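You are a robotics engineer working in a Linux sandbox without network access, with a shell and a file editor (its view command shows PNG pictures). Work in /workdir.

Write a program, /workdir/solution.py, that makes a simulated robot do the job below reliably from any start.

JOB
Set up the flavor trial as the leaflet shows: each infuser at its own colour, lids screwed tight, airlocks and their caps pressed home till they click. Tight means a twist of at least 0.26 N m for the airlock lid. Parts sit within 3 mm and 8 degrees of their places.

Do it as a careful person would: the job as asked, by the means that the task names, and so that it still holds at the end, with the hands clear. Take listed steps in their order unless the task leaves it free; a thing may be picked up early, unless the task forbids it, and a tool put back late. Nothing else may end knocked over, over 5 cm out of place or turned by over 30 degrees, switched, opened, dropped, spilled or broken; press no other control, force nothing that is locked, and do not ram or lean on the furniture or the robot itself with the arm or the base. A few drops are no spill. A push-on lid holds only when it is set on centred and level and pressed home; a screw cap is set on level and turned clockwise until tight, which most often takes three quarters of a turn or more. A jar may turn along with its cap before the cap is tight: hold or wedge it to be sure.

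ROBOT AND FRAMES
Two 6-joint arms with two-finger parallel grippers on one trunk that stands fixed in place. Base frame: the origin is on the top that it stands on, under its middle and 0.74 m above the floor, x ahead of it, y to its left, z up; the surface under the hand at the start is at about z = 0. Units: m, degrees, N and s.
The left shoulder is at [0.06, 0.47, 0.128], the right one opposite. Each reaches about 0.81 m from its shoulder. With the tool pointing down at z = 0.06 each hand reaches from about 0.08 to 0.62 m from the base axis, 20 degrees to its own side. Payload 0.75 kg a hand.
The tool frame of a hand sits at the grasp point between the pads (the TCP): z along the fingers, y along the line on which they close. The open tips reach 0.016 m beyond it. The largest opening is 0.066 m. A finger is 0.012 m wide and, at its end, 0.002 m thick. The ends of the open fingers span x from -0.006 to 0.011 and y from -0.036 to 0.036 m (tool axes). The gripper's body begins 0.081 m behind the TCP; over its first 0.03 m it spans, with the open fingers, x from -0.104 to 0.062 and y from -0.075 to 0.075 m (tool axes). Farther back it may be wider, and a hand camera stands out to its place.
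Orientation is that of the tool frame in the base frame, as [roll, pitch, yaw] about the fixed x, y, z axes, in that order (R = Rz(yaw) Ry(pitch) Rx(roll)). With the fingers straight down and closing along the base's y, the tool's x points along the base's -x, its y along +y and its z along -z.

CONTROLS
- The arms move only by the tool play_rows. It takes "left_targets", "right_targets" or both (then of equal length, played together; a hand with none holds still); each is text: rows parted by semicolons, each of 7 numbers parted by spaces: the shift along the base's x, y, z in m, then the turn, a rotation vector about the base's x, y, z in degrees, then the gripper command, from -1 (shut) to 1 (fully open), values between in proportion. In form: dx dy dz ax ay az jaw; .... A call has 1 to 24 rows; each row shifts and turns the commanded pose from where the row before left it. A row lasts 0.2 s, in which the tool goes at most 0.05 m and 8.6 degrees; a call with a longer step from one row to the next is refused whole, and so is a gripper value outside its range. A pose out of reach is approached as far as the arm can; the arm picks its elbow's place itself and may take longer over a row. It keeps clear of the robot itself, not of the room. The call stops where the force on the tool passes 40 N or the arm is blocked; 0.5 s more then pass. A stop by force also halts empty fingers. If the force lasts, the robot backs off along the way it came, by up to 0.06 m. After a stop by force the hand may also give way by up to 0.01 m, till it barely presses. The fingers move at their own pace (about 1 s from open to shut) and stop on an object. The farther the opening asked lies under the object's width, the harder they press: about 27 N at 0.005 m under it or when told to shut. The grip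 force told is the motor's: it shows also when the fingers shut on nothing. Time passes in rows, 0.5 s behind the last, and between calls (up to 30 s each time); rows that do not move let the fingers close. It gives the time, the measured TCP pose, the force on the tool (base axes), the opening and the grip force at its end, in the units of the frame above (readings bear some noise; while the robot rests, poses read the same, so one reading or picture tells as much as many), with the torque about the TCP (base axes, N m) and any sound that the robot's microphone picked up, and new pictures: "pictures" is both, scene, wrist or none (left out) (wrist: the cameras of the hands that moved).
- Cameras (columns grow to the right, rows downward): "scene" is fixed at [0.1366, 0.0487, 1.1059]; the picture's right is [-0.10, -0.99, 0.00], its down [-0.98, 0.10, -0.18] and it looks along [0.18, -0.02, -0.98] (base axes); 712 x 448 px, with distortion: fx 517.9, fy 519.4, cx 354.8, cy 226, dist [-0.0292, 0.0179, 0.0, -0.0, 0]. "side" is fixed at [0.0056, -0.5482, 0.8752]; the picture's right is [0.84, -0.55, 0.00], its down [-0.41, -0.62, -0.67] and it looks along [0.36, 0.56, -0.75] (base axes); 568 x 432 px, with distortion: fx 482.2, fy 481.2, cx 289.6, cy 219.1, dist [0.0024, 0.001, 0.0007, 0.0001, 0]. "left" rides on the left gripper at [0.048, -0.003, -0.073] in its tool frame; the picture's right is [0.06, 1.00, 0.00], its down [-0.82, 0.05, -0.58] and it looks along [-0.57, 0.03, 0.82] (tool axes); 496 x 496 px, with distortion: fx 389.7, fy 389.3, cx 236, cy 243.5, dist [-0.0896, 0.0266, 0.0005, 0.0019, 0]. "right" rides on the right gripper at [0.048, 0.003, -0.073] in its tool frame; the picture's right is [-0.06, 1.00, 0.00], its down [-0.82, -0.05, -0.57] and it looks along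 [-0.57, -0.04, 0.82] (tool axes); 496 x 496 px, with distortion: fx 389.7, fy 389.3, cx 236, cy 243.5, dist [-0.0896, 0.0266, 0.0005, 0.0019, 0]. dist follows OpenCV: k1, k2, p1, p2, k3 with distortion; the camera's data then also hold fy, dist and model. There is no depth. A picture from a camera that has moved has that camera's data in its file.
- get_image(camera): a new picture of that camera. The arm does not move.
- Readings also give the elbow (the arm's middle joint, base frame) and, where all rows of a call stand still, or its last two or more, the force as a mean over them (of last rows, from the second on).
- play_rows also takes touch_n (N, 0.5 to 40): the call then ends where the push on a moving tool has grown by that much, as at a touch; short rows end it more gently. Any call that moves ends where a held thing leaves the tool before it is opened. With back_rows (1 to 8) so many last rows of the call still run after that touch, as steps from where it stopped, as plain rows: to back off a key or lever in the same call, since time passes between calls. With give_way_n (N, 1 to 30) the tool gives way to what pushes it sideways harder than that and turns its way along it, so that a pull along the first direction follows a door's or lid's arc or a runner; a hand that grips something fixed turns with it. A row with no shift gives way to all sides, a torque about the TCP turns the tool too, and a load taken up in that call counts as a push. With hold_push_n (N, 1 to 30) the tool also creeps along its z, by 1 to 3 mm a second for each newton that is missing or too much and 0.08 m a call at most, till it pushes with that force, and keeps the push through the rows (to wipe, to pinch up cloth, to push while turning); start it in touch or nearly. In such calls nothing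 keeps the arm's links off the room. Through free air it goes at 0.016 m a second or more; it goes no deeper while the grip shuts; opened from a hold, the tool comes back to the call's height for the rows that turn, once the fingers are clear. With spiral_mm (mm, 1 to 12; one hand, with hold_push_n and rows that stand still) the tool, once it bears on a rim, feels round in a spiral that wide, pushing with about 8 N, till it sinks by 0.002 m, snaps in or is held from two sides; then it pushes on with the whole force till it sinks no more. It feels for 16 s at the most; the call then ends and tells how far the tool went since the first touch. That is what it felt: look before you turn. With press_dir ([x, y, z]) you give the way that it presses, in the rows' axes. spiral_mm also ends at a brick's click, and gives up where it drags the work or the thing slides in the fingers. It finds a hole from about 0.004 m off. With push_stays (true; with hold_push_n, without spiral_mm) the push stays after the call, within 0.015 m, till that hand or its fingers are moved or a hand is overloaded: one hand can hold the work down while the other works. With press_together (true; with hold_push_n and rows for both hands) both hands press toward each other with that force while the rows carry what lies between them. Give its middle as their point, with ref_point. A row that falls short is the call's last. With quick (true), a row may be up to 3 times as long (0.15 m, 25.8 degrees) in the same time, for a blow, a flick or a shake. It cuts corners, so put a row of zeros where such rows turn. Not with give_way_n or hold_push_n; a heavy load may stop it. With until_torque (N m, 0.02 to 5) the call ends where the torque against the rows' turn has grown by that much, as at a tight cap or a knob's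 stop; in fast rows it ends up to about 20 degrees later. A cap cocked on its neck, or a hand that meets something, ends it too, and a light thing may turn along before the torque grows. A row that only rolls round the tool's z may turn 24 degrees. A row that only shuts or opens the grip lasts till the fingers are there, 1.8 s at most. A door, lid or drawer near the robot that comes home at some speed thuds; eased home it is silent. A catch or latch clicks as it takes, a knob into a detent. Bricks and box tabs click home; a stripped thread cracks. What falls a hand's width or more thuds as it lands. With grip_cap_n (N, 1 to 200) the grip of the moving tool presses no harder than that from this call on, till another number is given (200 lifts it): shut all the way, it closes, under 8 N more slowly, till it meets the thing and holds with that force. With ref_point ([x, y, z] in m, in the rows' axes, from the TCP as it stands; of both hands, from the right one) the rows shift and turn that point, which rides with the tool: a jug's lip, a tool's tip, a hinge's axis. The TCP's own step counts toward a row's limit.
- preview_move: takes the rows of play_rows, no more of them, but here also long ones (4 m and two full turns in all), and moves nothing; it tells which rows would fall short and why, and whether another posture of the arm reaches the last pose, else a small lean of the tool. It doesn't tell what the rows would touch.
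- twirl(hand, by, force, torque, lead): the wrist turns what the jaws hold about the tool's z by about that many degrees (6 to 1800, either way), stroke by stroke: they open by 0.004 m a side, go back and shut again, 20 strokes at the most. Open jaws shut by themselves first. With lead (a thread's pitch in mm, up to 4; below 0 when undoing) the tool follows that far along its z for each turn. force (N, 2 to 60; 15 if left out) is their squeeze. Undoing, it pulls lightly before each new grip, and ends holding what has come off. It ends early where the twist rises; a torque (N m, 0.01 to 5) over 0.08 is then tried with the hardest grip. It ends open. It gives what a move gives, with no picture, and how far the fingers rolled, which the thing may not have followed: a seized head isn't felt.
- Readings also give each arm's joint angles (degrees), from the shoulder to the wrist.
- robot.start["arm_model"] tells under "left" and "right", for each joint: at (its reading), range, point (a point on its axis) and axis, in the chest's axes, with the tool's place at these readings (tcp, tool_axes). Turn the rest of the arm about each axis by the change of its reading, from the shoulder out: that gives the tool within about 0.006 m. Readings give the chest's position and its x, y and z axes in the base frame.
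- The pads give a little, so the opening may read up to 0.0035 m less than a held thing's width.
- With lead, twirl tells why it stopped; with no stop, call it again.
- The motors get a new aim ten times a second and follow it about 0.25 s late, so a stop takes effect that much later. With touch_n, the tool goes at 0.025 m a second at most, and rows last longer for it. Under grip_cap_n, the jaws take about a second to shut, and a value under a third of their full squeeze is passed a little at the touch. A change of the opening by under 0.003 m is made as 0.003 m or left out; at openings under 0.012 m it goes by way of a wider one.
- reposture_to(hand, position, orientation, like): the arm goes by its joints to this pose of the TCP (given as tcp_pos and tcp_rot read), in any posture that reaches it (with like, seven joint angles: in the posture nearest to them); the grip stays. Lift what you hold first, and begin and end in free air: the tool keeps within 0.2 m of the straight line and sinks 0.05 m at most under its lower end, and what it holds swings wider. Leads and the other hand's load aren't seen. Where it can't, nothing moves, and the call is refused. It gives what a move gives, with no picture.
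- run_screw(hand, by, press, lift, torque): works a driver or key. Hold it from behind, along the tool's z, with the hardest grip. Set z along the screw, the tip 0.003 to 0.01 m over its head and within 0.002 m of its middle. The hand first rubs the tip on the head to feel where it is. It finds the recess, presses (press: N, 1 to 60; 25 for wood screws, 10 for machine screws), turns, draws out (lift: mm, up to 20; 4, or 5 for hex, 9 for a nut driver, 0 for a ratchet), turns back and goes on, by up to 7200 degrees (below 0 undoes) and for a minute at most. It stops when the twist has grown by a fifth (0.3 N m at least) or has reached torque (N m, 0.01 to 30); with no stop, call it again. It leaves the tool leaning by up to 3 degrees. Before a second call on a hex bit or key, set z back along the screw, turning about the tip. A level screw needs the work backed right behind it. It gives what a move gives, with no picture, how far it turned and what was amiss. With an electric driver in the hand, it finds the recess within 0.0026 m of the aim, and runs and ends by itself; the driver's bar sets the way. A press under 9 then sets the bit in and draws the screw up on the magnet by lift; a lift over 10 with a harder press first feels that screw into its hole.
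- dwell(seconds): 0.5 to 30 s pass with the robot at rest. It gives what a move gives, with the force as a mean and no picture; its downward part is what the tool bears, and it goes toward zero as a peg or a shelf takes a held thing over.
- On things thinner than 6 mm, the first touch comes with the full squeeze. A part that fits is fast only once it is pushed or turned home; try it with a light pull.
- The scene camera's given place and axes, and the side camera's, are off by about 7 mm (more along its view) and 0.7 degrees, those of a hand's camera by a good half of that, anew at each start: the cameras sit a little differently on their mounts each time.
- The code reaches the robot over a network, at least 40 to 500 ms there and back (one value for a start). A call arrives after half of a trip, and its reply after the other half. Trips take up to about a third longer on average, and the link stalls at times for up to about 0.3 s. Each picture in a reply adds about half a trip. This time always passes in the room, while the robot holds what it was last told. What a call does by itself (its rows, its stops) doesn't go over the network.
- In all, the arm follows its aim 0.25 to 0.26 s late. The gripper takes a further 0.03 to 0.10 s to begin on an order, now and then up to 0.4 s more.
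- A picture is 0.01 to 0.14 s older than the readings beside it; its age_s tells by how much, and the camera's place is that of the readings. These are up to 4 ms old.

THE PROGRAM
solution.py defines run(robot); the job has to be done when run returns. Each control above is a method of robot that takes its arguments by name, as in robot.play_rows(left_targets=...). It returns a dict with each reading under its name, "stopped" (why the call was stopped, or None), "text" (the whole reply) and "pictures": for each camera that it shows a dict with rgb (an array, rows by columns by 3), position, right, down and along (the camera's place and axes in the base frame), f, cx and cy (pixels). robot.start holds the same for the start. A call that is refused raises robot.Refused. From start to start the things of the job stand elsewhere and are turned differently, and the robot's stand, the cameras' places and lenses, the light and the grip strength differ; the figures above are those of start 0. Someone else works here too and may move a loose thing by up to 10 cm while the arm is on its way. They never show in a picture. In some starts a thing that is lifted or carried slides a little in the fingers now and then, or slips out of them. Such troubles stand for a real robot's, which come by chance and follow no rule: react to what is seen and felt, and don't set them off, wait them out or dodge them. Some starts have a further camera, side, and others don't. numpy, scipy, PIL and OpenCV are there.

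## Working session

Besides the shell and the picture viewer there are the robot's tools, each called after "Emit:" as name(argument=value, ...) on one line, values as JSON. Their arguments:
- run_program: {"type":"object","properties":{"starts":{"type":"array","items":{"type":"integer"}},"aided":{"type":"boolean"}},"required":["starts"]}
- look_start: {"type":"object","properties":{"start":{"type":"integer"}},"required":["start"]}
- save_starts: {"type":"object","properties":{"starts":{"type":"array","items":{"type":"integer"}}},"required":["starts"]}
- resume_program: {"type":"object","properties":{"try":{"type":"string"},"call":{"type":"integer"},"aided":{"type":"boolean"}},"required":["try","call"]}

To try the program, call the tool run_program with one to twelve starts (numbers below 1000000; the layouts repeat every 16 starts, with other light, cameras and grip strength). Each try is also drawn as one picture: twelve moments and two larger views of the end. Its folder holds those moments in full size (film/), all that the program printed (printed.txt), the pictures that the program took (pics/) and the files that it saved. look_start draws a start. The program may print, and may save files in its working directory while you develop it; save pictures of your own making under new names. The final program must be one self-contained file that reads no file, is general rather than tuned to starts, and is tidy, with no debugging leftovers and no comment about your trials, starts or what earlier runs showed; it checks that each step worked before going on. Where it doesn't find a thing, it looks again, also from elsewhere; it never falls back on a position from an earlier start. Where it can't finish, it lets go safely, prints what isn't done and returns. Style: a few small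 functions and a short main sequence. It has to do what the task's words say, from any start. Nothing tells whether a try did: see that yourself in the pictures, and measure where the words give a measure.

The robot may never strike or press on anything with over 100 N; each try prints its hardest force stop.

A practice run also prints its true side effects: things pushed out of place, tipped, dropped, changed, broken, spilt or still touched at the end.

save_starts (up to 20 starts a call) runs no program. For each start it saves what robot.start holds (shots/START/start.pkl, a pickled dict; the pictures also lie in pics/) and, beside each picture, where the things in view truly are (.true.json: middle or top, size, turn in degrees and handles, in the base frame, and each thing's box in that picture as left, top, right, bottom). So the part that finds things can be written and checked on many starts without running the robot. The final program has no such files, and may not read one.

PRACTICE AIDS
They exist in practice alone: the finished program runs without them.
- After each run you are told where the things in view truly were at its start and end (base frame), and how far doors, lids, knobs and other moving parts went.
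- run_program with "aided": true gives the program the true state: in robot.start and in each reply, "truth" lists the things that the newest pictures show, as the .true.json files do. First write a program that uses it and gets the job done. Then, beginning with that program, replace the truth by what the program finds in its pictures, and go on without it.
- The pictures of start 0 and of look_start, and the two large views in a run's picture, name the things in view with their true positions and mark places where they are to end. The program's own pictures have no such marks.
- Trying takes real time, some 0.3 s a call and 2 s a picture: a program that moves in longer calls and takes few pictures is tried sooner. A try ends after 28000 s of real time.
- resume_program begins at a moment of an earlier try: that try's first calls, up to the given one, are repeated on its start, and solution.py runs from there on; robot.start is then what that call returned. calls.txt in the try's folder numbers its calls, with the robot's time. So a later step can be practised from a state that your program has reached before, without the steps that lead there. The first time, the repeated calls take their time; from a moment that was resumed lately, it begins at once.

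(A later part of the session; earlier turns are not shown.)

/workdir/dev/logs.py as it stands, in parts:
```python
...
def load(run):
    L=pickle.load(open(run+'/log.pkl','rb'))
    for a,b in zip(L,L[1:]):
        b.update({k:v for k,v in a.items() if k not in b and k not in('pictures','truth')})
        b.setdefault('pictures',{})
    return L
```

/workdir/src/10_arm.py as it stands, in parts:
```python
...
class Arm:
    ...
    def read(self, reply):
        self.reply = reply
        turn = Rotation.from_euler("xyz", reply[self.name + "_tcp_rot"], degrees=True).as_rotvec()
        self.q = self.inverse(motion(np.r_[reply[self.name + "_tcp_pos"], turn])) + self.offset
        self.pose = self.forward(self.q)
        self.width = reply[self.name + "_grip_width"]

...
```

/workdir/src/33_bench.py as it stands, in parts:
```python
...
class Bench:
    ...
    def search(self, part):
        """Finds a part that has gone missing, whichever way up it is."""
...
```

Emit:
run_program(starts=[312,313,314,315,316,317,318,319,320,321,322,323], aided=false)

```text
start 312: the program ran to its end; ended at 1493 s after 964 calls; force stops 0; side effects: none; picture: runs/063_start312/film.png
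truly, at the start (base frame, m): jar holder middle [0.32, 0.016, 0.017], turned -91.0 degrees; trial jar middle [0.36, 0.405, 0.048], turned -80.0 degrees; ginger infuser middle [0.504, 0.379, 0.024], turned -116.0 degrees; airlock bell middle [0.115, -0.104, 0.019], turned 174.0 degrees; trial jar middle [0.596, 0.24, 0.048], turned -110.0 degrees; berry infuser middle [0.269, 0.269, 0.024], turned 80.0 degrees; airlock bell middle [0.465, -0.158, 0.019], turned 108.0 degrees; trial jar middle [0.113, 0.28, 0.048], turned -108.0 degrees; mint infuser middle [0.391, 0.295, 0.024], turned 65.0 degrees; airlock bell middle [0.518, 0.095, 0.019], turned 99.0 degrees; stick thermometer middle [0.45, -0.062, 0.067], turned -77.0 degrees; airlock lid middle [0.201, -0.196, 0.011], turned -3.0 degrees; airlock body middle [0.511, 0.162, 0.018], turned 24.0 degrees; airlock cap middle [0.1, 0.064, 0.006], turned 164.0 degrees; airlock lid middle [0.286, -0.258, 0.011], turned -90.0 degrees; airlock body middle [0.48, 0.221, 0.018], turned 66.0 degrees
truly, at the end (base frame, m): jar holder middle [0.319, 0.014, 0.017], turned -91.0 degrees; trial jar middle [0.325, 0.132, 0.056], turned 175.0 degrees; ginger infuser middle [0.325, 0.132, 0.083], turned 145.0 degrees; airlock bell middle [0.322, 0.039, 0.154], turned 174.0 degrees; trial jar middle [0.321, -0.058, 0.056], turned 117.0 degrees; berry infuser middle [0.323, 0.037, 0.083], turned -20.0 degrees; airlock bell middle [0.318, -0.058, 0.154], turned -47.0 degrees; trial jar middle [0.323, 0.037, 0.056], turned 146.0 degrees; mint infuser middle [0.32, -0.059, 0.083], turned 85.0 degrees; airlock bell middle [0.324, 0.134, 0.154], turned 104.0 degrees; stick thermometer middle [0.319, -0.125, 0.072], turned -46.0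 degrees; airlock lid middle [0.325, 0.132, 0.103], turned 66.0 degrees; airlock body middle [0.321, -0.058, 0.136], turned 136.0 degrees; airlock cap middle [0.323, 0.037, 0.173], turned -89.0 degrees; airlock lid middle [0.323, 0.037, 0.103], turned -20.0 degrees; airlock body middle [0.325, 0.132, 0.136], turned 78.0 degrees
The flavor trial is set up.

start 313: the program ran to its end; ended at 1530 s after 985 calls; force stops 0; side effects: none; picture: runs/063_start313/film.png
truly, at the start (base frame, m): jar holder middle [0.28, -0.01, 0.017], turned -90.0 degrees; trial jar middle [0.162, 0.219, 0.048], turned 166.0 degrees; ginger infuser middle [0.389, 0.414, 0.024], turned 64.0 degrees; airlock bell middle [0.481, -0.311, 0.019], turned 141.0 degrees; trial jar middle [0.063, 0.223, 0.048], turned 109.0 degrees; berry infuser middle [0.268, 0.331, 0.024], turned -98.0 degrees; airlock bell middle [0.337, -0.347, 0.019], turned 121.0 degrees; trial jar middle [0.431, 0.211, 0.048], turned 179.0 degrees; mint infuser middle [0.349, 0.229, 0.024], turned 45.0 degrees; airlock bell middle [0.359, -0.193, 0.019], turned -38.0 degrees; stick thermometer middle [0.373, -0.094, 0.067], turned -86.0 degrees; airlock lid middle [0.106, -0.272, 0.011], turned -106.0 degrees; airlock body middle [0.461, -0.225, 0.018], turned 63.0 degrees; airlock cap middle [0.128, 0.129, 0.006], turned 86.0 degrees; airlock lid middle [0.36, -0.275, 0.011], turned -111.0 degrees; airlock body middle [0.252, 0.201, 0.018], turned 166.0 degrees
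truly, at the end (base frame, m): jar holder middle [0.279, -0.011, 0.017], turned -91.0 degrees; trial jar middle [0.283, 0.012, 0.056], turned 63.0 degrees; ginger infuser middle [0.284, 0.107, 0.083], turned -59.0 degrees; airlock bell middle [0.28, 0.012, 0.154], turned 29.0 degrees; trial jar middle [0.284, 0.107, 0.056], turned 1.0 degrees; berry infuser middle [0.282, 0.012, 0.082], turned 165.0 degrees; airlock bell middle [0.283, -0.082, 0.154], turned 124.0 degrees; trial jar middle [0.281, -0.083, 0.056], turned -151.0 degrees; mint infuser middle [0.281, -0.083, 0.082], turned 70.0 degrees; airlock bell middle [0.283, 0.106, 0.154], turned -146.0 degrees; stick thermometer middle [0.281, -0.15, 0.072], turned -126.0 degrees; airlock lid middle [0.283, 0.012, 0.103], turned 61.0 degrees; airlock body middle [0.283, 0.012, 0.136], turned -160.0 degrees; airlock cap middle [0.284, 0.107, 0.173], turned 90.0 degrees; airlock lid middle [0.281, -0.083, 0.103], turned -23.0 degrees; airlock body middle [0.284, 0.107, 0.136], turned 12.0 degrees
The flavor trial is set up.

start 314: the program ran to its end; ended at 1867 s after 1018 calls; force stops 0; side effects: none; picture: runs/063_start314/film.png
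truly, at the start (base frame, m): jar holder middle [0.359, 0.054, 0.017], turned -95.0 degrees; trial jar middle [0.138, 0.222, 0.048], turned -179.0 degrees; ginger infuser middle [0.496, 0.319, 0.024], turned -126.0 degrees; airlock bell middle [0.059, -0.136, 0.019], turned 97.0 degrees; trial jar middle [0.583, 0.243, 0.048], turned -53.0 degrees; berry infuser middle [0.242, 0.306, 0.024], turned -81.0 degrees; airlock bell middle [0.148, -0.295, 0.019], turned -78.0 degrees; trial jar middle [0.395, 0.336, 0.048], turned -30.0 degrees; mint infuser middle [0.343, 0.461, 0.024], turned -98.0 degrees; airlock bell middle [0.354, -0.302, 0.019], turned -6.0 degrees; stick thermometer middle [0.48, -0.018, 0.067], turned -89.0 degrees; airlock lid middle [0.252, -0.219, 0.011], turned 149.0 degrees; airlock body middle [0.521, -0.109, 0.018], turned 176.0 degrees; airlock cap middle [0.147, 0.072, 0.006], turned 10.0 degrees; airlock lid middle [0.344, -0.208, 0.011], turned -99.0 degrees; airlock body middle [0.431, -0.18, 0.018], turned 166.0 degrees
truly, at the end (base frame, m): jar holder middle [0.358, 0.053, 0.017], turned -95.0 degrees; trial jar middle [0.355, -0.019, 0.056], turned 51.0 degrees; airlock bell middle [0.37, 0.168, 0.154], turned 100.0 degrees; trial jar middle [0.363, 0.075, 0.056], turned -165.0 degrees; berry infuser middle [0.363, 0.075, 0.083], turned 177.0 degrees; airlock bell middle [0.362, 0.074, 0.154], turned 163.0 degrees; trial jar middle [0.372, 0.17, 0.056], turned -154.0 degrees; mint infuser middle [0.356, -0.019, 0.083], turned -162.0 degrees; airlock bell middle [0.354, -0.019, 0.154], turned -7.0 degrees; stick thermometer middle [0.35, -0.086, 0.072], turned -89.0 degrees; airlock lid middle [0.355, -0.019, 0.103], turned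 -117.0 degrees; airlock body middle [0.363, 0.075, 0.136], turned -148.0 degrees; airlock cap middle [0.363, 0.075, 0.173], turned 159.0 degrees; airlock lid middle [0.372, 0.17, 0.103], turned 63.0 degrees; airlock body middle [0.355, -0.019, 0.136], turned 152.0 degrees; airlock cap middle [0.372, 0.17, 0.173], turned -152.0 degrees
The flavor trial is set up.

start 315: the program ran to its end; ended at 1589 s after 1108 calls; force stops 0; side effects: none; picture: runs/063_start315/film.png
truly, at the start (base frame, m): jar holder middle [0.28, -0.01, 0.017], turned -90.0 degrees; trial jar middle [0.189, -0.09, 0.048], turned -112.0 degrees; ginger infuser middle [0.523, 0.257, 0.024], turned -47.0 degrees; airlock bell middle [0.178, -0.182, 0.019], turned -142.0 degrees; trial jar middle [0.371, 0.31, 0.048], turned -4.0 degrees; berry infuser middle [0.139, 0.33, 0.024], turned 22.0 degrees; airlock bell middle [0.355, -0.137, 0.019], turned 59.0 degrees; trial jar middle [0.385, 0.194, 0.048], turned -32.0 degrees; mint infuser middle [0.294, 0.24, 0.024], turned -154.0 degrees; airlock bell middle [0.469, -0.086, 0.019], turned -45.0 degrees; stick thermometer middle [0.405, -0.1, 0.067], turned -90.0 degrees; airlock lid middle [0.075, -0.164, 0.011], turned 87.0 degrees; airlock body middle [0.362, 0.03, 0.018], turned 162.0 degrees; airlock cap middle [0.136, 0.121, 0.006], turned -71.0 degrees; airlock lid middle [0.17, -0.262, 0.011], turned 118.0 degrees; airlock body middle [0.464, 0.109, 0.018], turned -151.0 degrees
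truly, at the end (base frame, m): jar holder middle [0.278, -0.01, 0.017], turned -90.0 degrees; trial jar middle [0.282, -0.082, 0.056], turned 153.0 degrees; ginger infuser middle [0.282, 0.108, 0.083], turned -141.0 degrees; airlock bell middle [0.281, -0.08, 0.154], turned -138.0 degrees; trial jar middle [0.282, 0.108, 0.056], turned -94.0 degrees; airlock bell middle [0.28, 0.013, 0.154], turned 58.0 degrees; trial jar middle [0.282, 0.013, 0.056], turned -31.0 degrees; mint infuser middle [0.282, -0.082, 0.082], turned -137.0 degrees; airlock bell middle [0.281, 0.106, 0.154], turned -45.0 degrees; stick thermometer middle [0.282, -0.149, 0.072], turned -88.0 degrees; airlock lid middle [0.282, 0.108, 0.103], turned 174.0 degrees; airlock body middle [0.282, 0.108, 0.136], turned 48.0 degrees; airlock cap middle [0.282, 0.108, 0.173], turned -70.0 degrees; airlock lid middle [0.282, 0.013, 0.103], turned -37.0 degrees; airlock body middle [0.282, 0.013, 0.136], turned 114.0 degrees; airlock cap middle [0.282, 0.013, 0.173], turned 120.0 degrees
The flavor trial is set up.

start 316: the program ran to its end; ended at 1572 s after 683 calls; force stops 0; side effects: none; picture: runs/063_start316/film.png
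truly, at the start (base frame, m): jar holder middle [0.291, -0.011, 0.017], turned -90.0 degrees; trial jar middle [0.111, 0.317, 0.048], turned 90.0 degrees; ginger infuser middle [0.371, 0.258, 0.024], turned -18.0 degrees; airlock bell middle [0.192, -0.193, 0.019], turned -38.0 degrees; trial jar middle [0.098, 0.193, 0.048], turned -2.0 degrees; berry infuser middle [0.234, 0.373, 0.024], turned -11.0 degrees; airlock bell middle [0.09, -0.271, 0.019], turned -167.0 degrees; trial jar middle [0.185, 0.224, 0.048], turned -102.0 degrees; mint infuser middle [0.386, 0.388, 0.024], turned -152.0 degrees; airlock bell middle [0.201, -0.367, 0.019], turned -73.0 degrees; stick thermometer middle [0.389, -0.045, 0.067], turned -91.0 degrees; airlock lid middle [0.055, -0.134, 0.011], turned 95.0 degrees; airlock body middle [0.476, 0.134, 0.018], turned -13.0 degrees; airlock cap middle [0.105, 0.006, 0.006], turned 6.0 degrees; airlock lid middle [0.31, -0.263, 0.011], turned -109.0 degrees; airlock body middle [0.475, 0.248, 0.018], turned -124.0 degrees
truly, at the end (base frame, m): jar holder middle [0.291, -0.011, 0.017], turned -90.0 degrees; trial jar middle [0.326, 0.558, 0.027], turned 88.0 degrees; ginger infuser middle [0.371, 0.258, 0.024], turned -18.0 degrees; airlock bell middle [0.192, -0.193, 0.019], turned -38.0 degrees; trial jar middle [0.294, 0.107, 0.056], turned -52.0 degrees; berry infuser middle [0.228, 0.38, 0.024], turned 2.0 degrees; airlock bell middle [0.09, -0.271, 0.019], turned -167.0 degrees; trial jar middle [0.295, 0.013, 0.056], turned -102.0 degrees; mint infuser middle [0.386, 0.388, 0.024], turned -152.0 degrees; airlock bell middle [0.201, -0.367, 0.019], turned -73.0 degrees; stick thermometer middle [0.389, -0.045, 0.067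], turned -91.0 degrees; airlock lid middle [0.055, -0.134, 0.011], turned 95.0 degrees; airlock body middle [0.476, 0.134, 0.018], turned -13.0 degrees; airlock cap middle [0.105, 0.006, 0.006], turned 6.0 degrees; airlock lid middle [0.31, -0.263, 0.011], turned -109.0 degrees; airlock body middle [0.475, 0.248, 0.018], turned -124.0 degrees
Trying again: a part slipped out of the left hand
Trying again: a part slipped out of the left hand
Trying again: the jar is out of reach
Trying again: the jar is not found
Trying again: the jar is not where it was
Trying again: the jar is not found
Trying again: the jar is not found
Trying again: the jar is not found
Trying again: the jar is not found
Trying again: the jar is not found
Not done: lid, lid, lid, infuser, infuser, infuser, airlock cap, airlock cap, airlock cap, airlock body, airlock body, airlock body, airlock bell, airlock bell, airlock bell, jar, thermometer

start 317: the program ran to its end; ended at 1597 s after 1064 calls; force stops 0; side effects: none; picture: runs/063_start317/film.png
truly, at the start (base frame, m): jar holder middle [0.356, 0.0, 0.017], turned -89.0 degrees; trial jar middle [0.182, 0.176, 0.048], turned -23.0 degrees; ginger infuser middle [0.584, 0.287, 0.024], turned 57.0 degrees; airlock bell middle [0.23, -0.206, 0.019], turned -86.0 degrees; trial jar middle [0.243, -0.087, 0.048], turned 104.0 degrees; berry infuser middle [0.26, 0.296, 0.024], turned 88.0 degrees; airlock bell middle [0.452, -0.348, 0.019], turned -50.0 degrees; trial jar middle [0.521, 0.183, 0.048], turned 6.0 degrees; mint infuser middle [0.351, 0.237, 0.024], turned 171.0 degrees; airlock bell middle [0.341, -0.341, 0.019], turned 31.0 degrees; stick thermometer middle [0.455, -0.1, 0.067], turned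 -90.0 degrees; airlock lid middle [0.093, -0.22, 0.011], turned 82.0 degrees; airlock body middle [0.507, -0.16, 0.018], turned 125.0 degrees; airlock cap middle [0.254, 0.054, 0.006], turned -72.0 degrees; airlock lid middle [0.348, -0.266, 0.011], turned -165.0 degrees; airlock body middle [0.527, 0.063, 0.018], turned -131.0 degrees
truly, at the end (base frame, m): jar holder middle [0.355, -0.001, 0.017], turned -89.0 degrees; trial jar middle [0.359, 0.022, 0.056], turned 31.0 degrees; ginger infuser middle [0.358, 0.117, 0.083], turned -45.0 degrees; airlock bell middle [0.355, 0.118, 0.154], turned -84.0 degrees; trial jar middle [0.36, -0.073, 0.056], turned 5.0 degrees; berry infuser middle [0.359, 0.022, 0.083], turned 81.0 degrees; airlock bell middle [0.358, -0.074, 0.154], turned -140.0 degrees; trial jar middle [0.357, 0.117, 0.056], turned -95.0 degrees; mint infuser middle [0.36, -0.073, 0.083], turned 179.0 degrees; airlock bell middle [0.359, 0.022, 0.154], turned -142.0 degrees; stick thermometer middle [0.361, -0.14, 0.072], turned -90.0 degrees; airlock lid middle [0.357, 0.117, 0.103], turned 6.0 degrees; airlock body middle [0.36, -0.073, 0.136], turned -146.0 degrees; airlock cap middle [0.357, 0.117, 0.173], turned -72.0 degrees; airlock lid middle [0.36, -0.073, 0.103], turned -86.0 degrees; airlock body middle [0.359, 0.022, 0.136], turned -172.0 degrees
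Trying again: a part slipped out of the left hand
Trying again: a part slipped out of the right hand
Trying again: the infuser is not where it was
The flavor trial is set up.

start 318: the program ran to its end; ended at 1607 s after 1037 calls; force stops 0; side effects: none; picture: runs/063_start318/film.png
truly, at the start (base frame, m): jar holder middle [0.341, 0.06, 0.017], turned -92.0 degrees; trial jar middle [0.109, 0.22, 0.048], turned -16.0 degrees; ginger infuser middle [0.434, 0.269, 0.024], turned 5.0 degrees; airlock bell middle [0.13, -0.222, 0.019], turned -30.0 degrees; trial jar middle [0.101, 0.307, 0.048], turned 180.0 degrees; berry infuser middle [0.332, 0.399, 0.024], turned -88.0 degrees; airlock bell middle [0.44, -0.284, 0.019], turned 2.0 degrees; trial jar middle [0.245, 0.26, 0.048], turned -163.0 degrees; mint infuser middle [0.507, 0.436, 0.024], turned -145.0 degrees; airlock bell middle [0.19, -0.225, 0.019], turned 66.0 degrees; stick thermometer middle [0.426, -0.034, 0.067], turned -90.0 degrees; airlock lid middle [0.259, -0.167, 0.011], turned -47.0 degrees; airlock body middle [0.501, -0.006, 0.018], turned -20.0 degrees; airlock cap middle [0.235, 0.179, 0.006], turned 43.0 degrees; airlock lid middle [0.367, -0.161, 0.011], turned -97.0 degrees; airlock body middle [0.523, 0.141, 0.018], turned -33.0 degrees
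truly, at the end (base frame, m): jar holder middle [0.34, 0.059, 0.017], turned -92.0 degrees; trial jar middle [0.345, 0.081, 0.056], turned -124.0 degrees; ginger infuser middle [0.348, 0.177, 0.083], turned -93.0 degrees; airlock bell middle [0.347, 0.175, 0.154], turned -29.0 degrees; trial jar middle [0.348, 0.176, 0.056], turned -98.0 degrees; berry infuser middle [0.345, 0.081, 0.082], turned 163.0 degrees; airlock bell middle [0.339, -0.013, 0.154], turned 0.0 degrees; trial jar middle [0.341, -0.014, 0.056], turned 83.0 degrees; mint infuser middle [0.341, -0.014, 0.082], turned 132.0 degrees; airlock bell middle [0.343, 0.081, 0.154], turned -49.0 degrees; stick thermometer middle [0.338, -0.081, 0.072], turned -89.0 degrees; airlock lid middle [0.341, -0.014, 0.103], turned 36.0 degrees; airlock body middle [0.341, -0.014, 0.136], turned -106.0 degrees; airlock cap middle [0.348, 0.176, 0.173], turned 41.0 degrees; airlock lid middle [0.345, 0.081, 0.103], turned 27.0 degrees; airlock body middle [0.348, 0.176, 0.136], turned 43.0 degrees
Trying again: a part slipped out of the left hand
The flavor trial is set up.

start 319: the program ran to its end; ended at 1801 s after 1020 calls; force stops 0; side effects: none; picture: runs/063_start319/film.png
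truly, at the start (base frame, m): jar holder middle [0.268, -0.022, 0.017], turned -92.0 degrees; trial jar middle [0.273, 0.339, 0.048], turned -157.0 degrees; ginger infuser middle [0.391, 0.349, 0.024], turned -97.0 degrees; airlock bell middle [0.346, -0.046, 0.019], turned -67.0 degrees; trial jar middle [0.548, 0.278, 0.048], turned 148.0 degrees; berry infuser middle [0.163, 0.236, 0.024], turned -20.0 degrees; airlock bell middle [0.354, -0.166, 0.019], turned 173.0 degrees; trial jar middle [0.372, 0.202, 0.048], turned -80.0 degrees; mint infuser middle [0.294, 0.204, 0.024], turned 171.0 degrees; airlock bell middle [0.025, -0.25, 0.019], turned 52.0 degrees; stick thermometer middle [0.405, -0.1, 0.067], turned -90.0 degrees; airlock lid middle [0.195, -0.234, 0.011], turned -92.0 degrees; airlock body middle [0.496, 0.024, 0.018], turned -151.0 degrees; airlock cap middle [0.153, 0.072, 0.006], turned -59.0 degrees; airlock lid middle [0.306, -0.295, 0.011], turned 127.0 degrees; airlock body middle [0.356, 0.081, 0.018], turned -161.0 degrees
truly, at the end (base frame, m): jar holder middle [0.266, -0.024, 0.017], turned -93.0 degrees; trial jar middle [0.276, 0.094, 0.056], turned 89.0 degrees; ginger infuser middle [0.276, 0.094, 0.083], turned 142.0 degrees; airlock bell middle [0.275, 0.094, 0.154], turned -66.0 degrees; trial jar middle [0.271, -0.001, 0.056], turned 53.0 degrees; berry infuser middle [0.271, -0.002, 0.082], turned -115.0 degrees; airlock bell middle [0.27, 0.0, 0.154], turned 173.0 degrees; trial jar middle [0.266, -0.095, 0.056], turned -31.0 degrees; mint infuser middle [0.267, -0.095, 0.083], turned 171.0 degrees; airlock bell middle [0.266, -0.094, 0.154], turned 52.0 degrees; stick thermometer middle [0.263, -0.163, 0.072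], turned -71.0 degrees; airlock lid middle [0.271, -0.001, 0.103], turned 103.0 degrees; airlock body middle [0.266, -0.095, 0.136], turned 74.0 degrees; airlock cap middle [0.276, 0.094, 0.173], turned -55.0 degrees; airlock lid middle [0.266, -0.095, 0.103], turned -137.0 degrees; airlock body middle [0.271, -0.001, 0.136], turned -156.0 degrees
Trying again: the jar is not where it was
The flavor trial is set up.

start 320: the program ran to its end; ended at 1798 s after 1055 calls; force stops 0; side effects: none; picture: runs/063_start320/film.png
truly, at the start (base frame, m): jar holder middle [0.33, 0.04, 0.017], turned -90.0 degrees; trial jar middle [0.13, 0.026, 0.048], turned -160.0 degrees; ginger infuser middle [0.456, 0.291, 0.024], turned 6.0 degrees; airlock bell middle [0.479, -0.149, 0.019], turned 89.0 degrees; trial jar middle [0.384, 0.421, 0.048], turned -169.0 degrees; berry infuser middle [0.279, 0.444, 0.024], turned 23.0 degrees; airlock bell middle [0.524, -0.013, 0.019], turned 76.0 degrees; trial jar middle [0.489, 0.406, 0.048], turned -41.0 degrees; mint infuser middle [0.343, 0.323, 0.024], turned -74.0 degrees; airlock bell middle [0.093, -0.085, 0.019], turned 157.0 degrees; stick thermometer middle [0.455, -0.05, 0.067], turned -90.0 degrees; airlock lid middle [0.233, -0.248, 0.011], turned 132.0 degrees; airlock body middle [0.407, 0.162, 0.018], turned -156.0 degrees; airlock cap middle [0.235, 0.197, 0.006], turned 169.0 degrees; airlock lid middle [0.337, -0.193, 0.011], turned -29.0 degrees; airlock body middle [0.484, 0.2, 0.018], turned 142.0 degrees
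truly, at the end (base frame, m): jar holder middle [0.329, 0.038, 0.017], turned -91.0 degrees; trial jar middle [0.331, -0.034, 0.056], turned -152.0 degrees; ginger infuser middle [0.334, 0.155, 0.083], turned -105.0 degrees; trial jar middle [0.334, 0.155, 0.056], turned 89.0 degrees; berry infuser middle [0.333, 0.06, 0.083], turned -91.0 degrees; trial jar middle [0.333, 0.06, 0.056], turned -152.0 degrees; mint infuser middle [0.331, -0.034, 0.083], turned -48.0 degrees; airlock bell middle [0.331, 0.061, 0.154], turned -157.0 degrees; stick thermometer middle [0.33, -0.101, 0.072], turned -89.0 degrees; airlock lid middle [0.331, -0.034, 0.103], turned 45.0 degrees; airlock body middle [0.333, 0.06, 0.136], turned 148.0 degrees; airlock cap middle [0.334, 0.155, 0.173], turned 168.0 degrees; airlock lid middle [0.333, 0.06, 0.103], turned 34.0 degrees; airlock body middle [0.334, 0.155, 0.136], turned -123.0 degrees; airlock cap middle [0.333, 0.06, 0.173], turned 79.0 degrees; airlock lid middle [0.334, 0.155, 0.103], turned -48.0 degrees
Trying again: the hand has met something
The flavor trial is set up.

start 321: the program ran to its end; ended at 1829 s after 1080 calls; force stops 0; side effects: none; picture: runs/063_start321/film.png
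truly, at the start (base frame, m): jar holder middle [0.315, -0.015, 0.017], turned -86.0 degrees; trial jar middle [0.149, 0.249, 0.048], turned -17.0 degrees; ginger infuser middle [0.465, 0.281, 0.024], turned -133.0 degrees; airlock bell middle [0.337, -0.379, 0.019], turned -133.0 degrees; trial jar middle [0.286, 0.253, 0.048], turned 98.0 degrees; berry infuser middle [0.188, 0.358, 0.024], turned -174.0 degrees; airlock bell middle [0.279, -0.304, 0.019], turned -22.0 degrees; trial jar middle [0.384, 0.24, 0.048], turned -78.0 degrees; mint infuser middle [0.287, 0.351, 0.024], turned -90.0 degrees; airlock bell middle [0.45, -0.264, 0.019], turned -107.0 degrees; stick thermometer middle [0.405, -0.1, 0.067], turned -90.0 degrees; airlock lid middle [0.178, -0.232, 0.011], turned 15.0 degrees; airlock body middle [0.476, 0.148, 0.018], turned -61.0 degrees; airlock cap middle [0.112, 0.1, 0.006], turned 139.0 degrees; airlock lid middle [0.305, -0.238, 0.011], turned -90.0 degrees; airlock body middle [0.488, -0.069, 0.018], turned -17.0 degrees
truly, at the end (base frame, m): jar holder middle [0.314, -0.015, 0.017], turned -86.0 degrees; trial jar middle [0.323, -0.086, 0.056], turned 62.0 degrees; ginger infuser middle [0.31, 0.103, 0.082], turned 127.0 degrees; airlock bell middle [0.321, -0.085, 0.154], turned -136.0 degrees; trial jar middle [0.31, 0.103, 0.056], turned -1.0 degrees; berry infuser middle [0.317, 0.008, 0.083], turned -177.0 degrees; airlock bell middle [0.315, 0.009, 0.154], turned -136.0 degrees; trial jar middle [0.317, 0.008, 0.056], turned -147.0 degrees; mint infuser middle [0.323, -0.086, 0.083], turned -59.0 degrees; airlock bell middle [0.309, 0.101, 0.154], turned 65.0 degrees; stick thermometer middle [0.328, -0.153, 0.072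], turned -90.0 degrees; airlock lid middle [0.317, 0.008, 0.103], turned -140.0 degrees; airlock body middle [0.31, 0.103, 0.136], turned -149.0 degrees; airlock cap middle [0.31, 0.103, 0.173], turned 146.0 degrees; airlock lid middle [0.323, -0.086, 0.103], turned -1.0 degrees; airlock body middle [0.317, 0.008, 0.136], turned 174.0 degrees
Trying again: a part slipped out of the left hand
The flavor trial is set up.

start 322: the program ran to its end; ended at 1579 s after 995 calls; force stops 0; side effects: none; picture: runs/063_start322/film.png
truly, at the start (base frame, m): jar holder middle [0.33, -0.01, 0.017], turned -90.0 degrees; trial jar middle [0.139, 0.095, 0.048], turned 88.0 degrees; ginger infuser middle [0.517, 0.303, 0.024], turned 111.0 degrees; airlock bell middle [0.404, -0.053, 0.019], turned 117.0 degrees; trial jar middle [0.172, 0.298, 0.048], turned 62.0 degrees; berry infuser middle [0.369, 0.28, 0.024], turned -164.0 degrees; airlock bell middle [0.544, -0.291, 0.019], turned -175.0 degrees; trial jar middle [0.458, 0.216, 0.048], turned 141.0 degrees; mint infuser middle [0.38, 0.382, 0.024], turned 104.0 degrees; airlock bell middle [0.271, -0.35, 0.019], turned -154.0 degrees; stick thermometer middle [0.455, -0.1, 0.067], turned -90.0 degrees; airlock lid middle [0.22, -0.245, 0.011], turned -75.0 degrees; airlock body middle [0.487, -0.188, 0.018], turned 87.0 degrees; airlock cap middle [0.231, -0.014, 0.006], turned -95.0 degrees; airlock lid middle [0.355, -0.231, 0.011], turned -71.0 degrees; airlock body middle [0.275, 0.28, 0.018], turned 93.0 degrees
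truly, at the end (base frame, m): jar holder middle [0.33, -0.01, 0.017], turned -90.0 degrees; trial jar middle [0.333, -0.083, 0.056], turned 118.0 degrees; ginger infuser middle [0.335, 0.108, 0.083], turned 5.0 degrees; airlock bell middle [0.333, 0.107, 0.154], turned 122.0 degrees; trial jar middle [0.334, 0.108, 0.056], turned -40.0 degrees; berry infuser middle [0.334, 0.013, 0.083], turned 175.0 degrees; airlock bell middle [0.335, 0.011, 0.154], turned -95.0 degrees; trial jar middle [0.334, 0.013, 0.056], turned 34.0 degrees; mint infuser middle [0.333, -0.082, 0.083], turned 126.0 degrees; airlock bell middle [0.333, -0.081, 0.154], turned -150.0 degrees; stick thermometer middle [0.333, -0.149, 0.072], turned -50.0 degrees; airlock lid middle [0.334, 0.013, 0.103], turned -7.0 degrees; airlock body middle [0.333, -0.083, 0.136], turned -49.0 degrees; airlock cap middle [0.334, 0.013, 0.173], turned 171.0 degrees; airlock lid middle [0.334, 0.108, 0.103], turned 1.0 degrees; airlock body middle [0.334, 0.108, 0.136], turned 18.0 degrees
Trying again: the jar is not where it was
The flavor trial is set up.

start 323: the program ran to its end; ended at 1552 s after 974 calls; force stops 0; side effects: none; picture: runs/063_start323/film.png
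truly, at the start (base frame, m): jar holder middle [0.277, 0.012, 0.017], turned 89.0 degrees; trial jar middle [0.188, 0.253, 0.048], turned -95.0 degrees; ginger infuser middle [0.391, 0.359, 0.024], turned -97.0 degrees; airlock bell middle [0.202, -0.12, 0.019], turned -112.0 degrees; trial jar middle [0.567, 0.199, 0.048], turned 136.0 degrees; berry infuser middle [0.201, 0.359, 0.024], turned 80.0 degrees; airlock bell middle [0.384, -0.335, 0.019], turned -156.0 degrees; trial jar middle [0.386, 0.192, 0.048], turned 57.0 degrees; mint infuser middle [0.292, 0.265, 0.024], turned -116.0 degrees; airlock bell middle [0.503, -0.072, 0.019], turned -129.0 degrees; stick thermometer middle [0.388, -0.082, 0.067], turned -101.0 degrees; airlock lid middle [0.178, -0.302, 0.011], turned 70.0 degrees; airlock body middle [0.476, 0.243, 0.018], turned -176.0 degrees; airlock cap middle [0.124, 0.043, 0.006], turned -60.0 degrees; airlock lid middle [0.285, -0.235, 0.011], turned -41.0 degrees; airlock body middle [0.137, 0.146, 0.018], turned 102.0 degrees
truly, at the end (base frame, m): jar holder middle [0.276, 0.013, 0.017], turned 88.0 degrees; trial jar middle [0.351, 0.087, 0.054], turned 111.0 degrees; ginger infuser middle [0.269, -0.105, 0.083], turned -70.0 degrees; airlock bell middle [0.271, -0.009, 0.154], turned -116.0 degrees; trial jar middle [0.271, -0.01, 0.056], turned 1.0 degrees; berry infuser middle [0.271, -0.009, 0.082], turned 66.0 degrees; airlock bell middle [0.268, -0.107, 0.154], turned -155.0 degrees; trial jar middle [0.269, -0.105, 0.056], turned 122.0 degrees; mint infuser middle [0.376, 0.098, 0.05], turned 116.0 degrees; airlock bell middle [0.474, 0.141, 0.01], turned -65.0 degrees; stick thermometer middle [0.389, -0.083, 0.067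], turned -101.0 degrees; airlock lid middle [0.269, -0.105, 0.103], turned 159.0 degrees; airlock body middle [0.424, 0.119, 0.041], turned 65.0 degrees; airlock cap middle [0.124, 0.043, 0.006], turned -60.0 degrees; airlock lid middle [0.271, -0.01, 0.103], turned 158.0 degrees; airlock body middle [0.271, -0.01, 0.136], turned -153.0 degrees
Trying again: the airlock bell did not stay in its place
Trying again: the airlock bell is not where it was
Trying again: the airlock bell is not where it was
Trying again: the airlock bell is not where it was
Trying again: the airlock bell is out of reach
Trying again: the airlock bell is not where it was
Trying again: the airlock bell is not where it was
Trying again: the airlock bell is not where it was
Not done: airlock cap, airlock cap, airlock cap, airlock bell, thermometer
```

```bash
cd /workdir && ls runs/063_start323 && ls runs/063_start323/pics | wc -l && ls runs/063_start323/pics | tail -60 | tr '\n' ' ' && sed -n 1,3p runs/063_start323/calls.txt | cut -c1-250 && cat dev/pm2.py
```

```text
calls.txt
film
film.png
pics
printed.txt
solution.py
348
892_right.json 892_right.png 903_right.json 903_right.png 907_right.json 907_right.png 914_scene.json 914_scene.png 915_scene.json 915_scene.png 918_left.json 918_left.png 921_left.json 921_left.png 927_scene.json 927_scene.png 928_scene.json 928_scene.png 931_left.json 931_left.png 934_left.json 934_left.png 940_scene.json 940_scene.png 941_scene.json 941_scene.png 945_left.json 945_left.png 948_left.json 948_left.png 954_scene.json 954_scene.png 955_scene.json 955_scene.png 959_right.json 959_right.png 965_scene.json 965_scene.png 966_scene.json 966_scene.png 970_left.json 970_left.png 973_left.json 973_left.png 979_scene.json 979_scene.png 980_scene.json 980_scene.png 983_right.json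 983_right.png 986_right.json 986_right.png 992_scene.json 992_scene.png 993_scene.json 993_scene.png 996_left.json 996_left.png 999_left.json 999_left.png 1 5.3 s play_rows
2 6.1 s reposture_to
3 11.5 s play_rows
import sys, cv2, numpy as np, glob
run, names, cols, size = sys.argv[1], sys.argv[2].split(','), int(sys.argv[3]), int(sys.argv[4])
ims=[]
for n in names:
    f=glob.glob('runs/%s/pics/%03d_*.png'%(run,int(n)))[0]; im=cv2.imread(f)
    if im.shape[0]==im.shape[1]: im=im[::-1,::-1]
    h,w=im.shape[:2]; k=size/max(h,w); im=cv2.resize(im,None,fx=k,fy=k,interpolation=cv2.INTER_AREA)
    o=np.zeros((size,size,3),np.uint8); o[:im.shape[0],:im.shape[1]]=im
    cv2.putText(o,f.split('/')[-1][:-4],(3,14),0,.5,(0,255,255),1); ims.append(o)
while len(ims)%cols: ims.append(0*ims[0])
cv2.imwrite('v/a.png',np.vstack([np.hstack(ims[i:i+cols]) for i in range(0,len(ims),cols)]))
```

View /workdir/runs/063_start323/film.png

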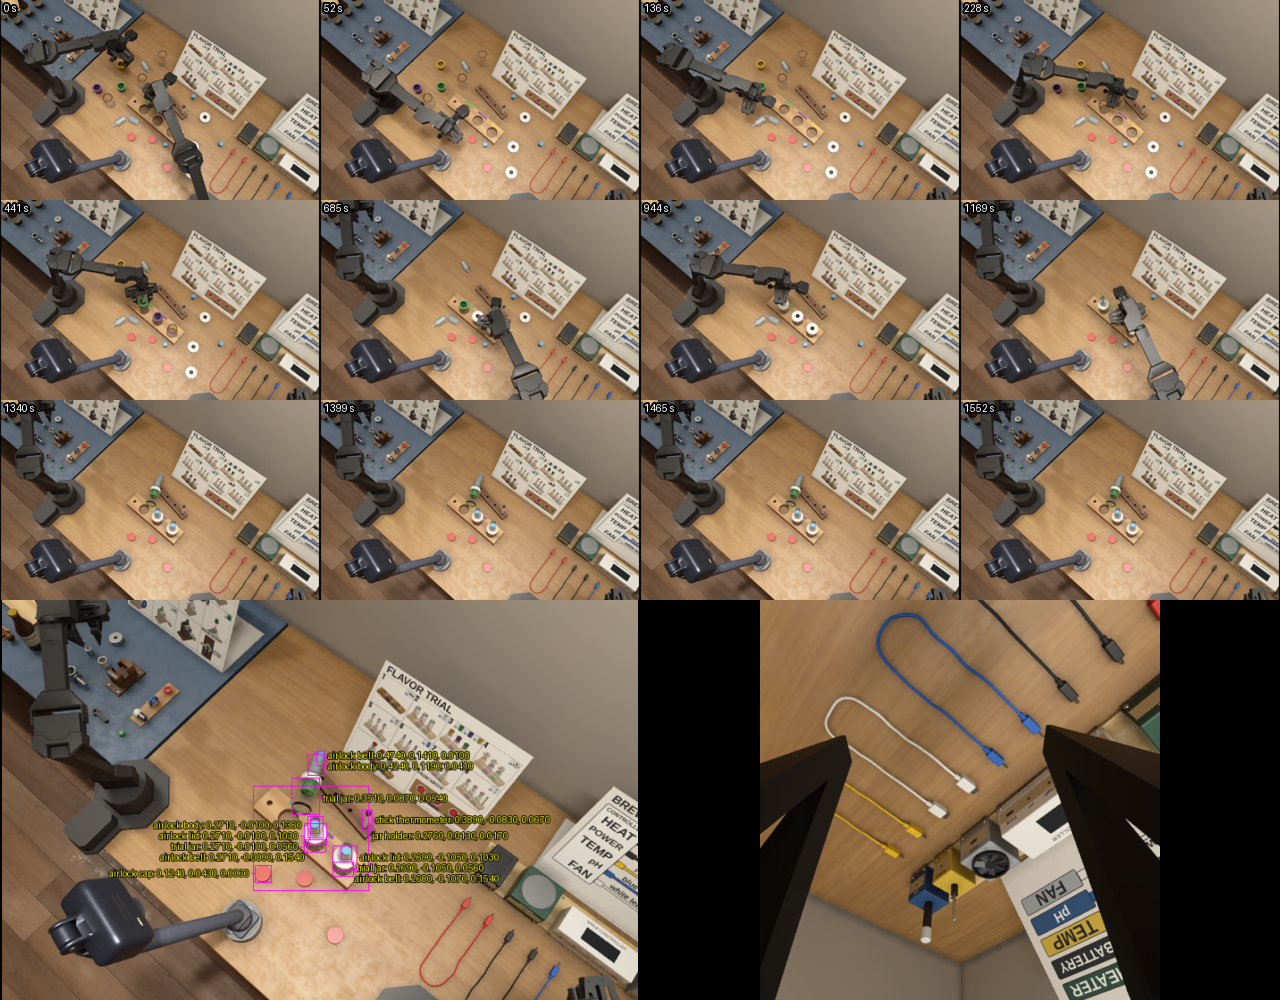

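```bash
cd /workdir && ls runs/063_start323/pics/*.png | xargs -n1 basename | sort -n | tail -50 | head -30 | tr '\n' ' '; echo; awk '$2>1240 && $2<1345' runs/063_start323/calls.txt | cut -c1-60 | tr '\n' ';'; cat runs/063_start323/printed.txt | head -3
```

```text
806_right.png 810_right.png 825_right.png 828_right.png 834_right.png 844_right.png 848_right.png 852_right.png 856_right.png 861_right.png 873_right.png 877_right.png 880_right.png 887_right.png 892_right.png 903_right.png 907_right.png 914_scene.png 915_scene.png 918_left.png 921_left.png 927_scene.png 928_scene.png 931_left.png 934_left.png 940_scene.png 941_scene.png 945_left.png 948_left.png 954_scene.png 
833 1242.2 s play_rows;834 1243.0 s play_rows;835 1243.1 s get_image;836 1244.7 s play_rows;837 1246.1 s play_rows;838 1247.6 s play_rows;839 1249.0 s play_rows;840 1250.0 s play_rows;841 1251.0 s play_rows;842 1252.0 s play_rows;843 1253.1 s play_rows;844 1254.1 s play_rows;845 1255.1 s play_rows;846 1255.2 s get_image;847 1256.2 s play_rows;848 1261.8 s play_rows;849 1262.8 s play_rows;850 1262.9 s get_image;851 1263.9 s play_rows;852 1264.7 s play_rows;853 1270.1 s play_rows;854 1275.6 s play_rows;855 1279.0 s play_rows;856 1279.8 s reposture_to;857 1279.9 s get_image;858 1282.9 s get_image;859 1289.5 s play_rows;860 1290.3 s play_rows;861 1290.5 s get_image;862 1296.1 s play_rows;863 1296.9 s play_rows;864 1297.1 s get_image;865 1298.1 s play_rows;866 1298.9 s play_rows;867 1304.3 s play_rows;868 1306.6 s play_rows;869 1307.5 s reposture_to;870 1307.6 s get_image;871 1310.3 s get_image;872 1317.1 s play_rows;873 1318.0 s play_rows;874 1318.1 s get_image;875 1327.3 s play_rows;876 1328.2 s play_rows;877 1328.3 s get_image;878 1329.3 s play_rows;879 1330.1 s play_rows;880 1335.5 s play_rows;881 1339.2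 s play_rows;882 1340.0 s reposture_to;883 1340.1 s get_image;884 1343.4 s get_image;Trying again: the airlock bell did not stay in its place
Trying again: the airlock bell is not where it was
Trying again: the airlock bell is not where it was
```

```bash
cd /workdir && python3 dev/pm2.py 063_start323 873,877,880,887,892,903,907,914 4 400; python3 - <<'EOF'
import json
for n in (873,877,880,887,892,903,907):
    d=json.load(open(f'/workdir/runs/063_start323/pics/{n}_right.json'))
    print(n,[round(x*1000) for x in d['position']],[round(x,2) for x in d['along']])
EOF
awk '$1>=815 && $1<=852' runs/063_start323/calls.txt | cut -c1-60 | tr '\n' ';'
```

```text
873 [274, -11, 279] [-0.22, 0.04, -0.97]
877 [250, -16, 330] [-0.22, 0.03, -0.97]
880 [487, -67, 170] [-0.17, 0.15, -0.97]
887 [498, -76, 141] [-0.17, 0.15, -0.97]
892 [272, 56, 310] [-0.19, -0.09, -0.98]
903 [278, 86, 278] [-0.18, -0.09, -0.98]
907 [257, 69, 323] [-0.18, -0.11, -0.98]
815 1218.0 s play_rows;816 1219.0 s play_rows;817 1219.2 s get_image;818 1220.1 s play_rows;819 1221.1 s play_rows;820 1222.1 s play_rows;821 1222.2 s get_image;822 1226.1 s play_rows;823 1227.0 s play_rows;824 1227.1 s get_image;825 1228.7 s play_rows;826 1230.3 s play_rows;827 1231.7 s play_rows;828 1233.2 s play_rows;829 1234.6 s play_rows;830 1234.7 s get_image;831 1235.9 s play_rows;832 1237.5 s play_rows;833 1242.2 s play_rows;834 1243.0 s play_rows;835 1243.1 s get_image;836 1244.7 s play_rows;837 1246.1 s play_rows;838 1247.6 s play_rows;839 1249.0 s play_rows;840 1250.0 s play_rows;841 1251.0 s play_rows;842 1252.0 s play_rows;843 1253.1 s play_rows;844 1254.1 s play_rows;845 1255.1 s play_rows;846 1255.2 s get_image;847 1256.2 s play_rows;848 1261.8 s play_rows;849 1262.8 s play_rows;850 1262.9 s get_image;851 1263.9 s play_rows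;852 1264.7 s play_rows;
```

View /workdir/v/a.png

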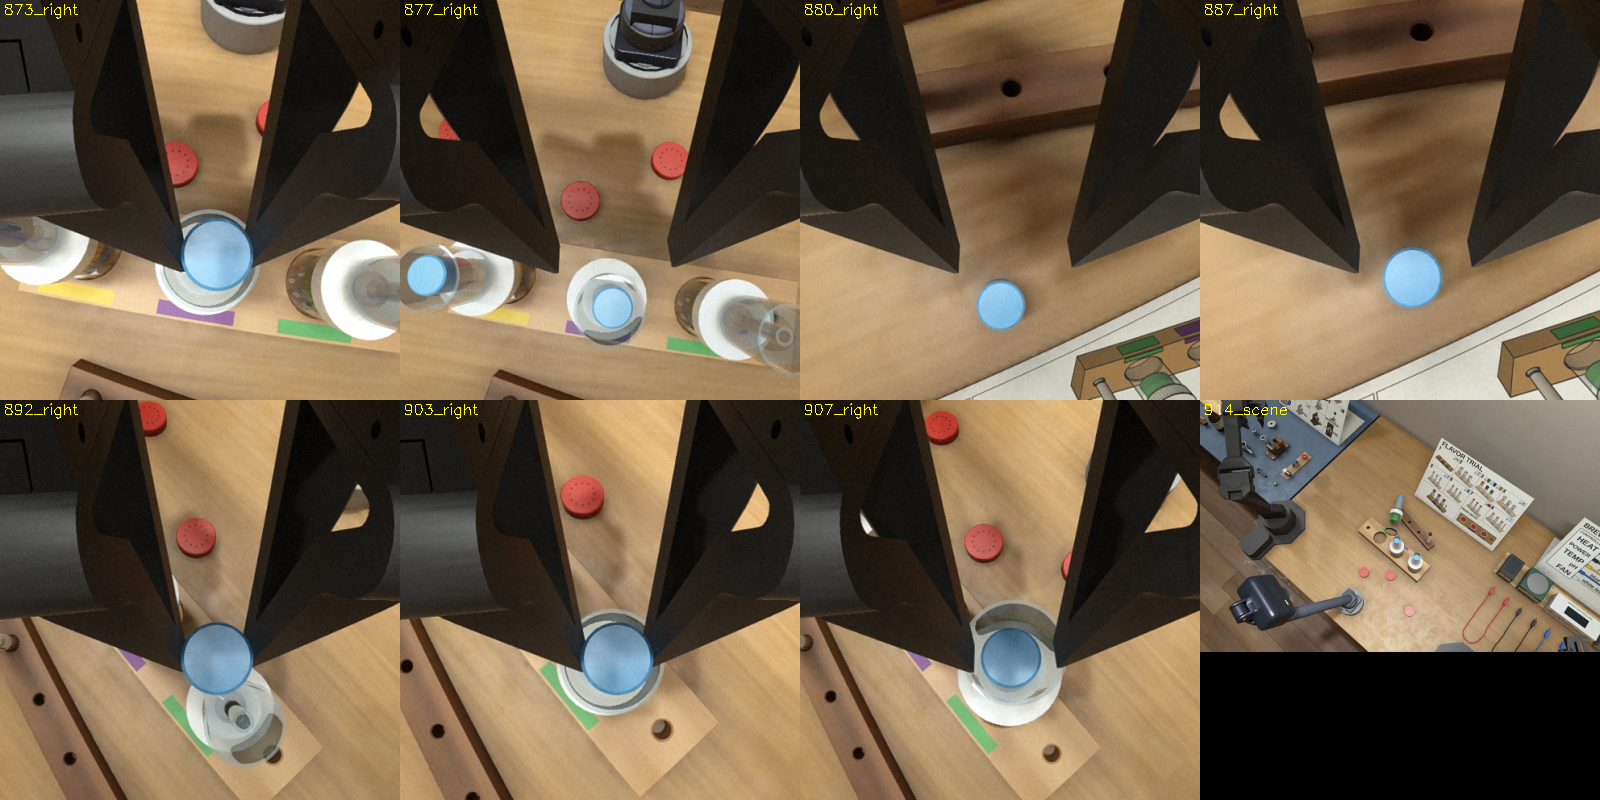

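```bash
cd /workdir && cat > dev/t73.py <<'EOF'
import re,glob,sys,numpy as np
rows=[]
for d in sorted(glob.glob('/workdir/runs/05[3-8]_*')+glob.glob('/workdir/runs/06[0-2]_*')):
    try: D=open(d+'/dev.txt').read().splitlines(); C={int(l.split()[0]):l for l in open(d+'/calls.log') if l.split()[0].isdigit()}
    except Exception as e: continue
    tilt=None
    for l in D:
        m=re.search(r'pick_up -> airlock bell \w+ slot \S+ tilt (-?\d+)',l)
        if m: tilt=int(m[1])
        m=re.match(r'\[(\d+)\]   fit check_seat bell',l)
        if m and tilt is not None:
            n=int(m[1])
            g=[C[k] for k in range(n-4,n) if k in C and 'grip<let_go' in C[k]]
            if g:
                z=float(re.search(r'\[\s*(\S+)\s+(\S+)\s+(\S+?)\s*\]',g[0])[3]); w=float(re.search(r' w (\S+)',g[0])[1])
                t=np.radians(tilt); tip=z-16*np.cos(t)-max(-11*np.sin(t)*-1 if t<0 else 6*np.sin(t),0 if t>=0 else 11*np.sin(-t))
                rows.append((d[-12:],n,tilt,z,round(tip,1),w))
            tilt=None
print(len(rows))
for t in sorted({round(r[2]/12)*12 for r in rows}):
    R=[r for r in rows if round(r[2]/12)*12==t]; tips=np.array([r[4] for r in R])
    print(t,len(R),'tip z pct',np.percentile(tips,[0,10,50,100]).round(1),'min w',min(r[5] for r in R))
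print([r for r in rows if r[5]<35.5])
EOF
python3 dev/t73.py
```

```text
213
-36 12 tip z pct [174.9 175.6 180.2 186.6] min w 36.2
-24 69 tip z pct [171.7 172.9 178.6 187.1] min w 36.0
-12 49 tip z pct [173.4 176.  179.1 185.8] min w 36.0
0 27 tip z pct [178.  180.2 182.1 187.1] min w 36.3
12 25 tip z pct [177.4 178.2 182.3 189. ] min w 36.4
36 23 tip z pct [177.2 178.1 183.2 191. ] min w 36.3
48 8 tip z pct [178.  178.1 184.1 188.4] min w 36.2
[]
```

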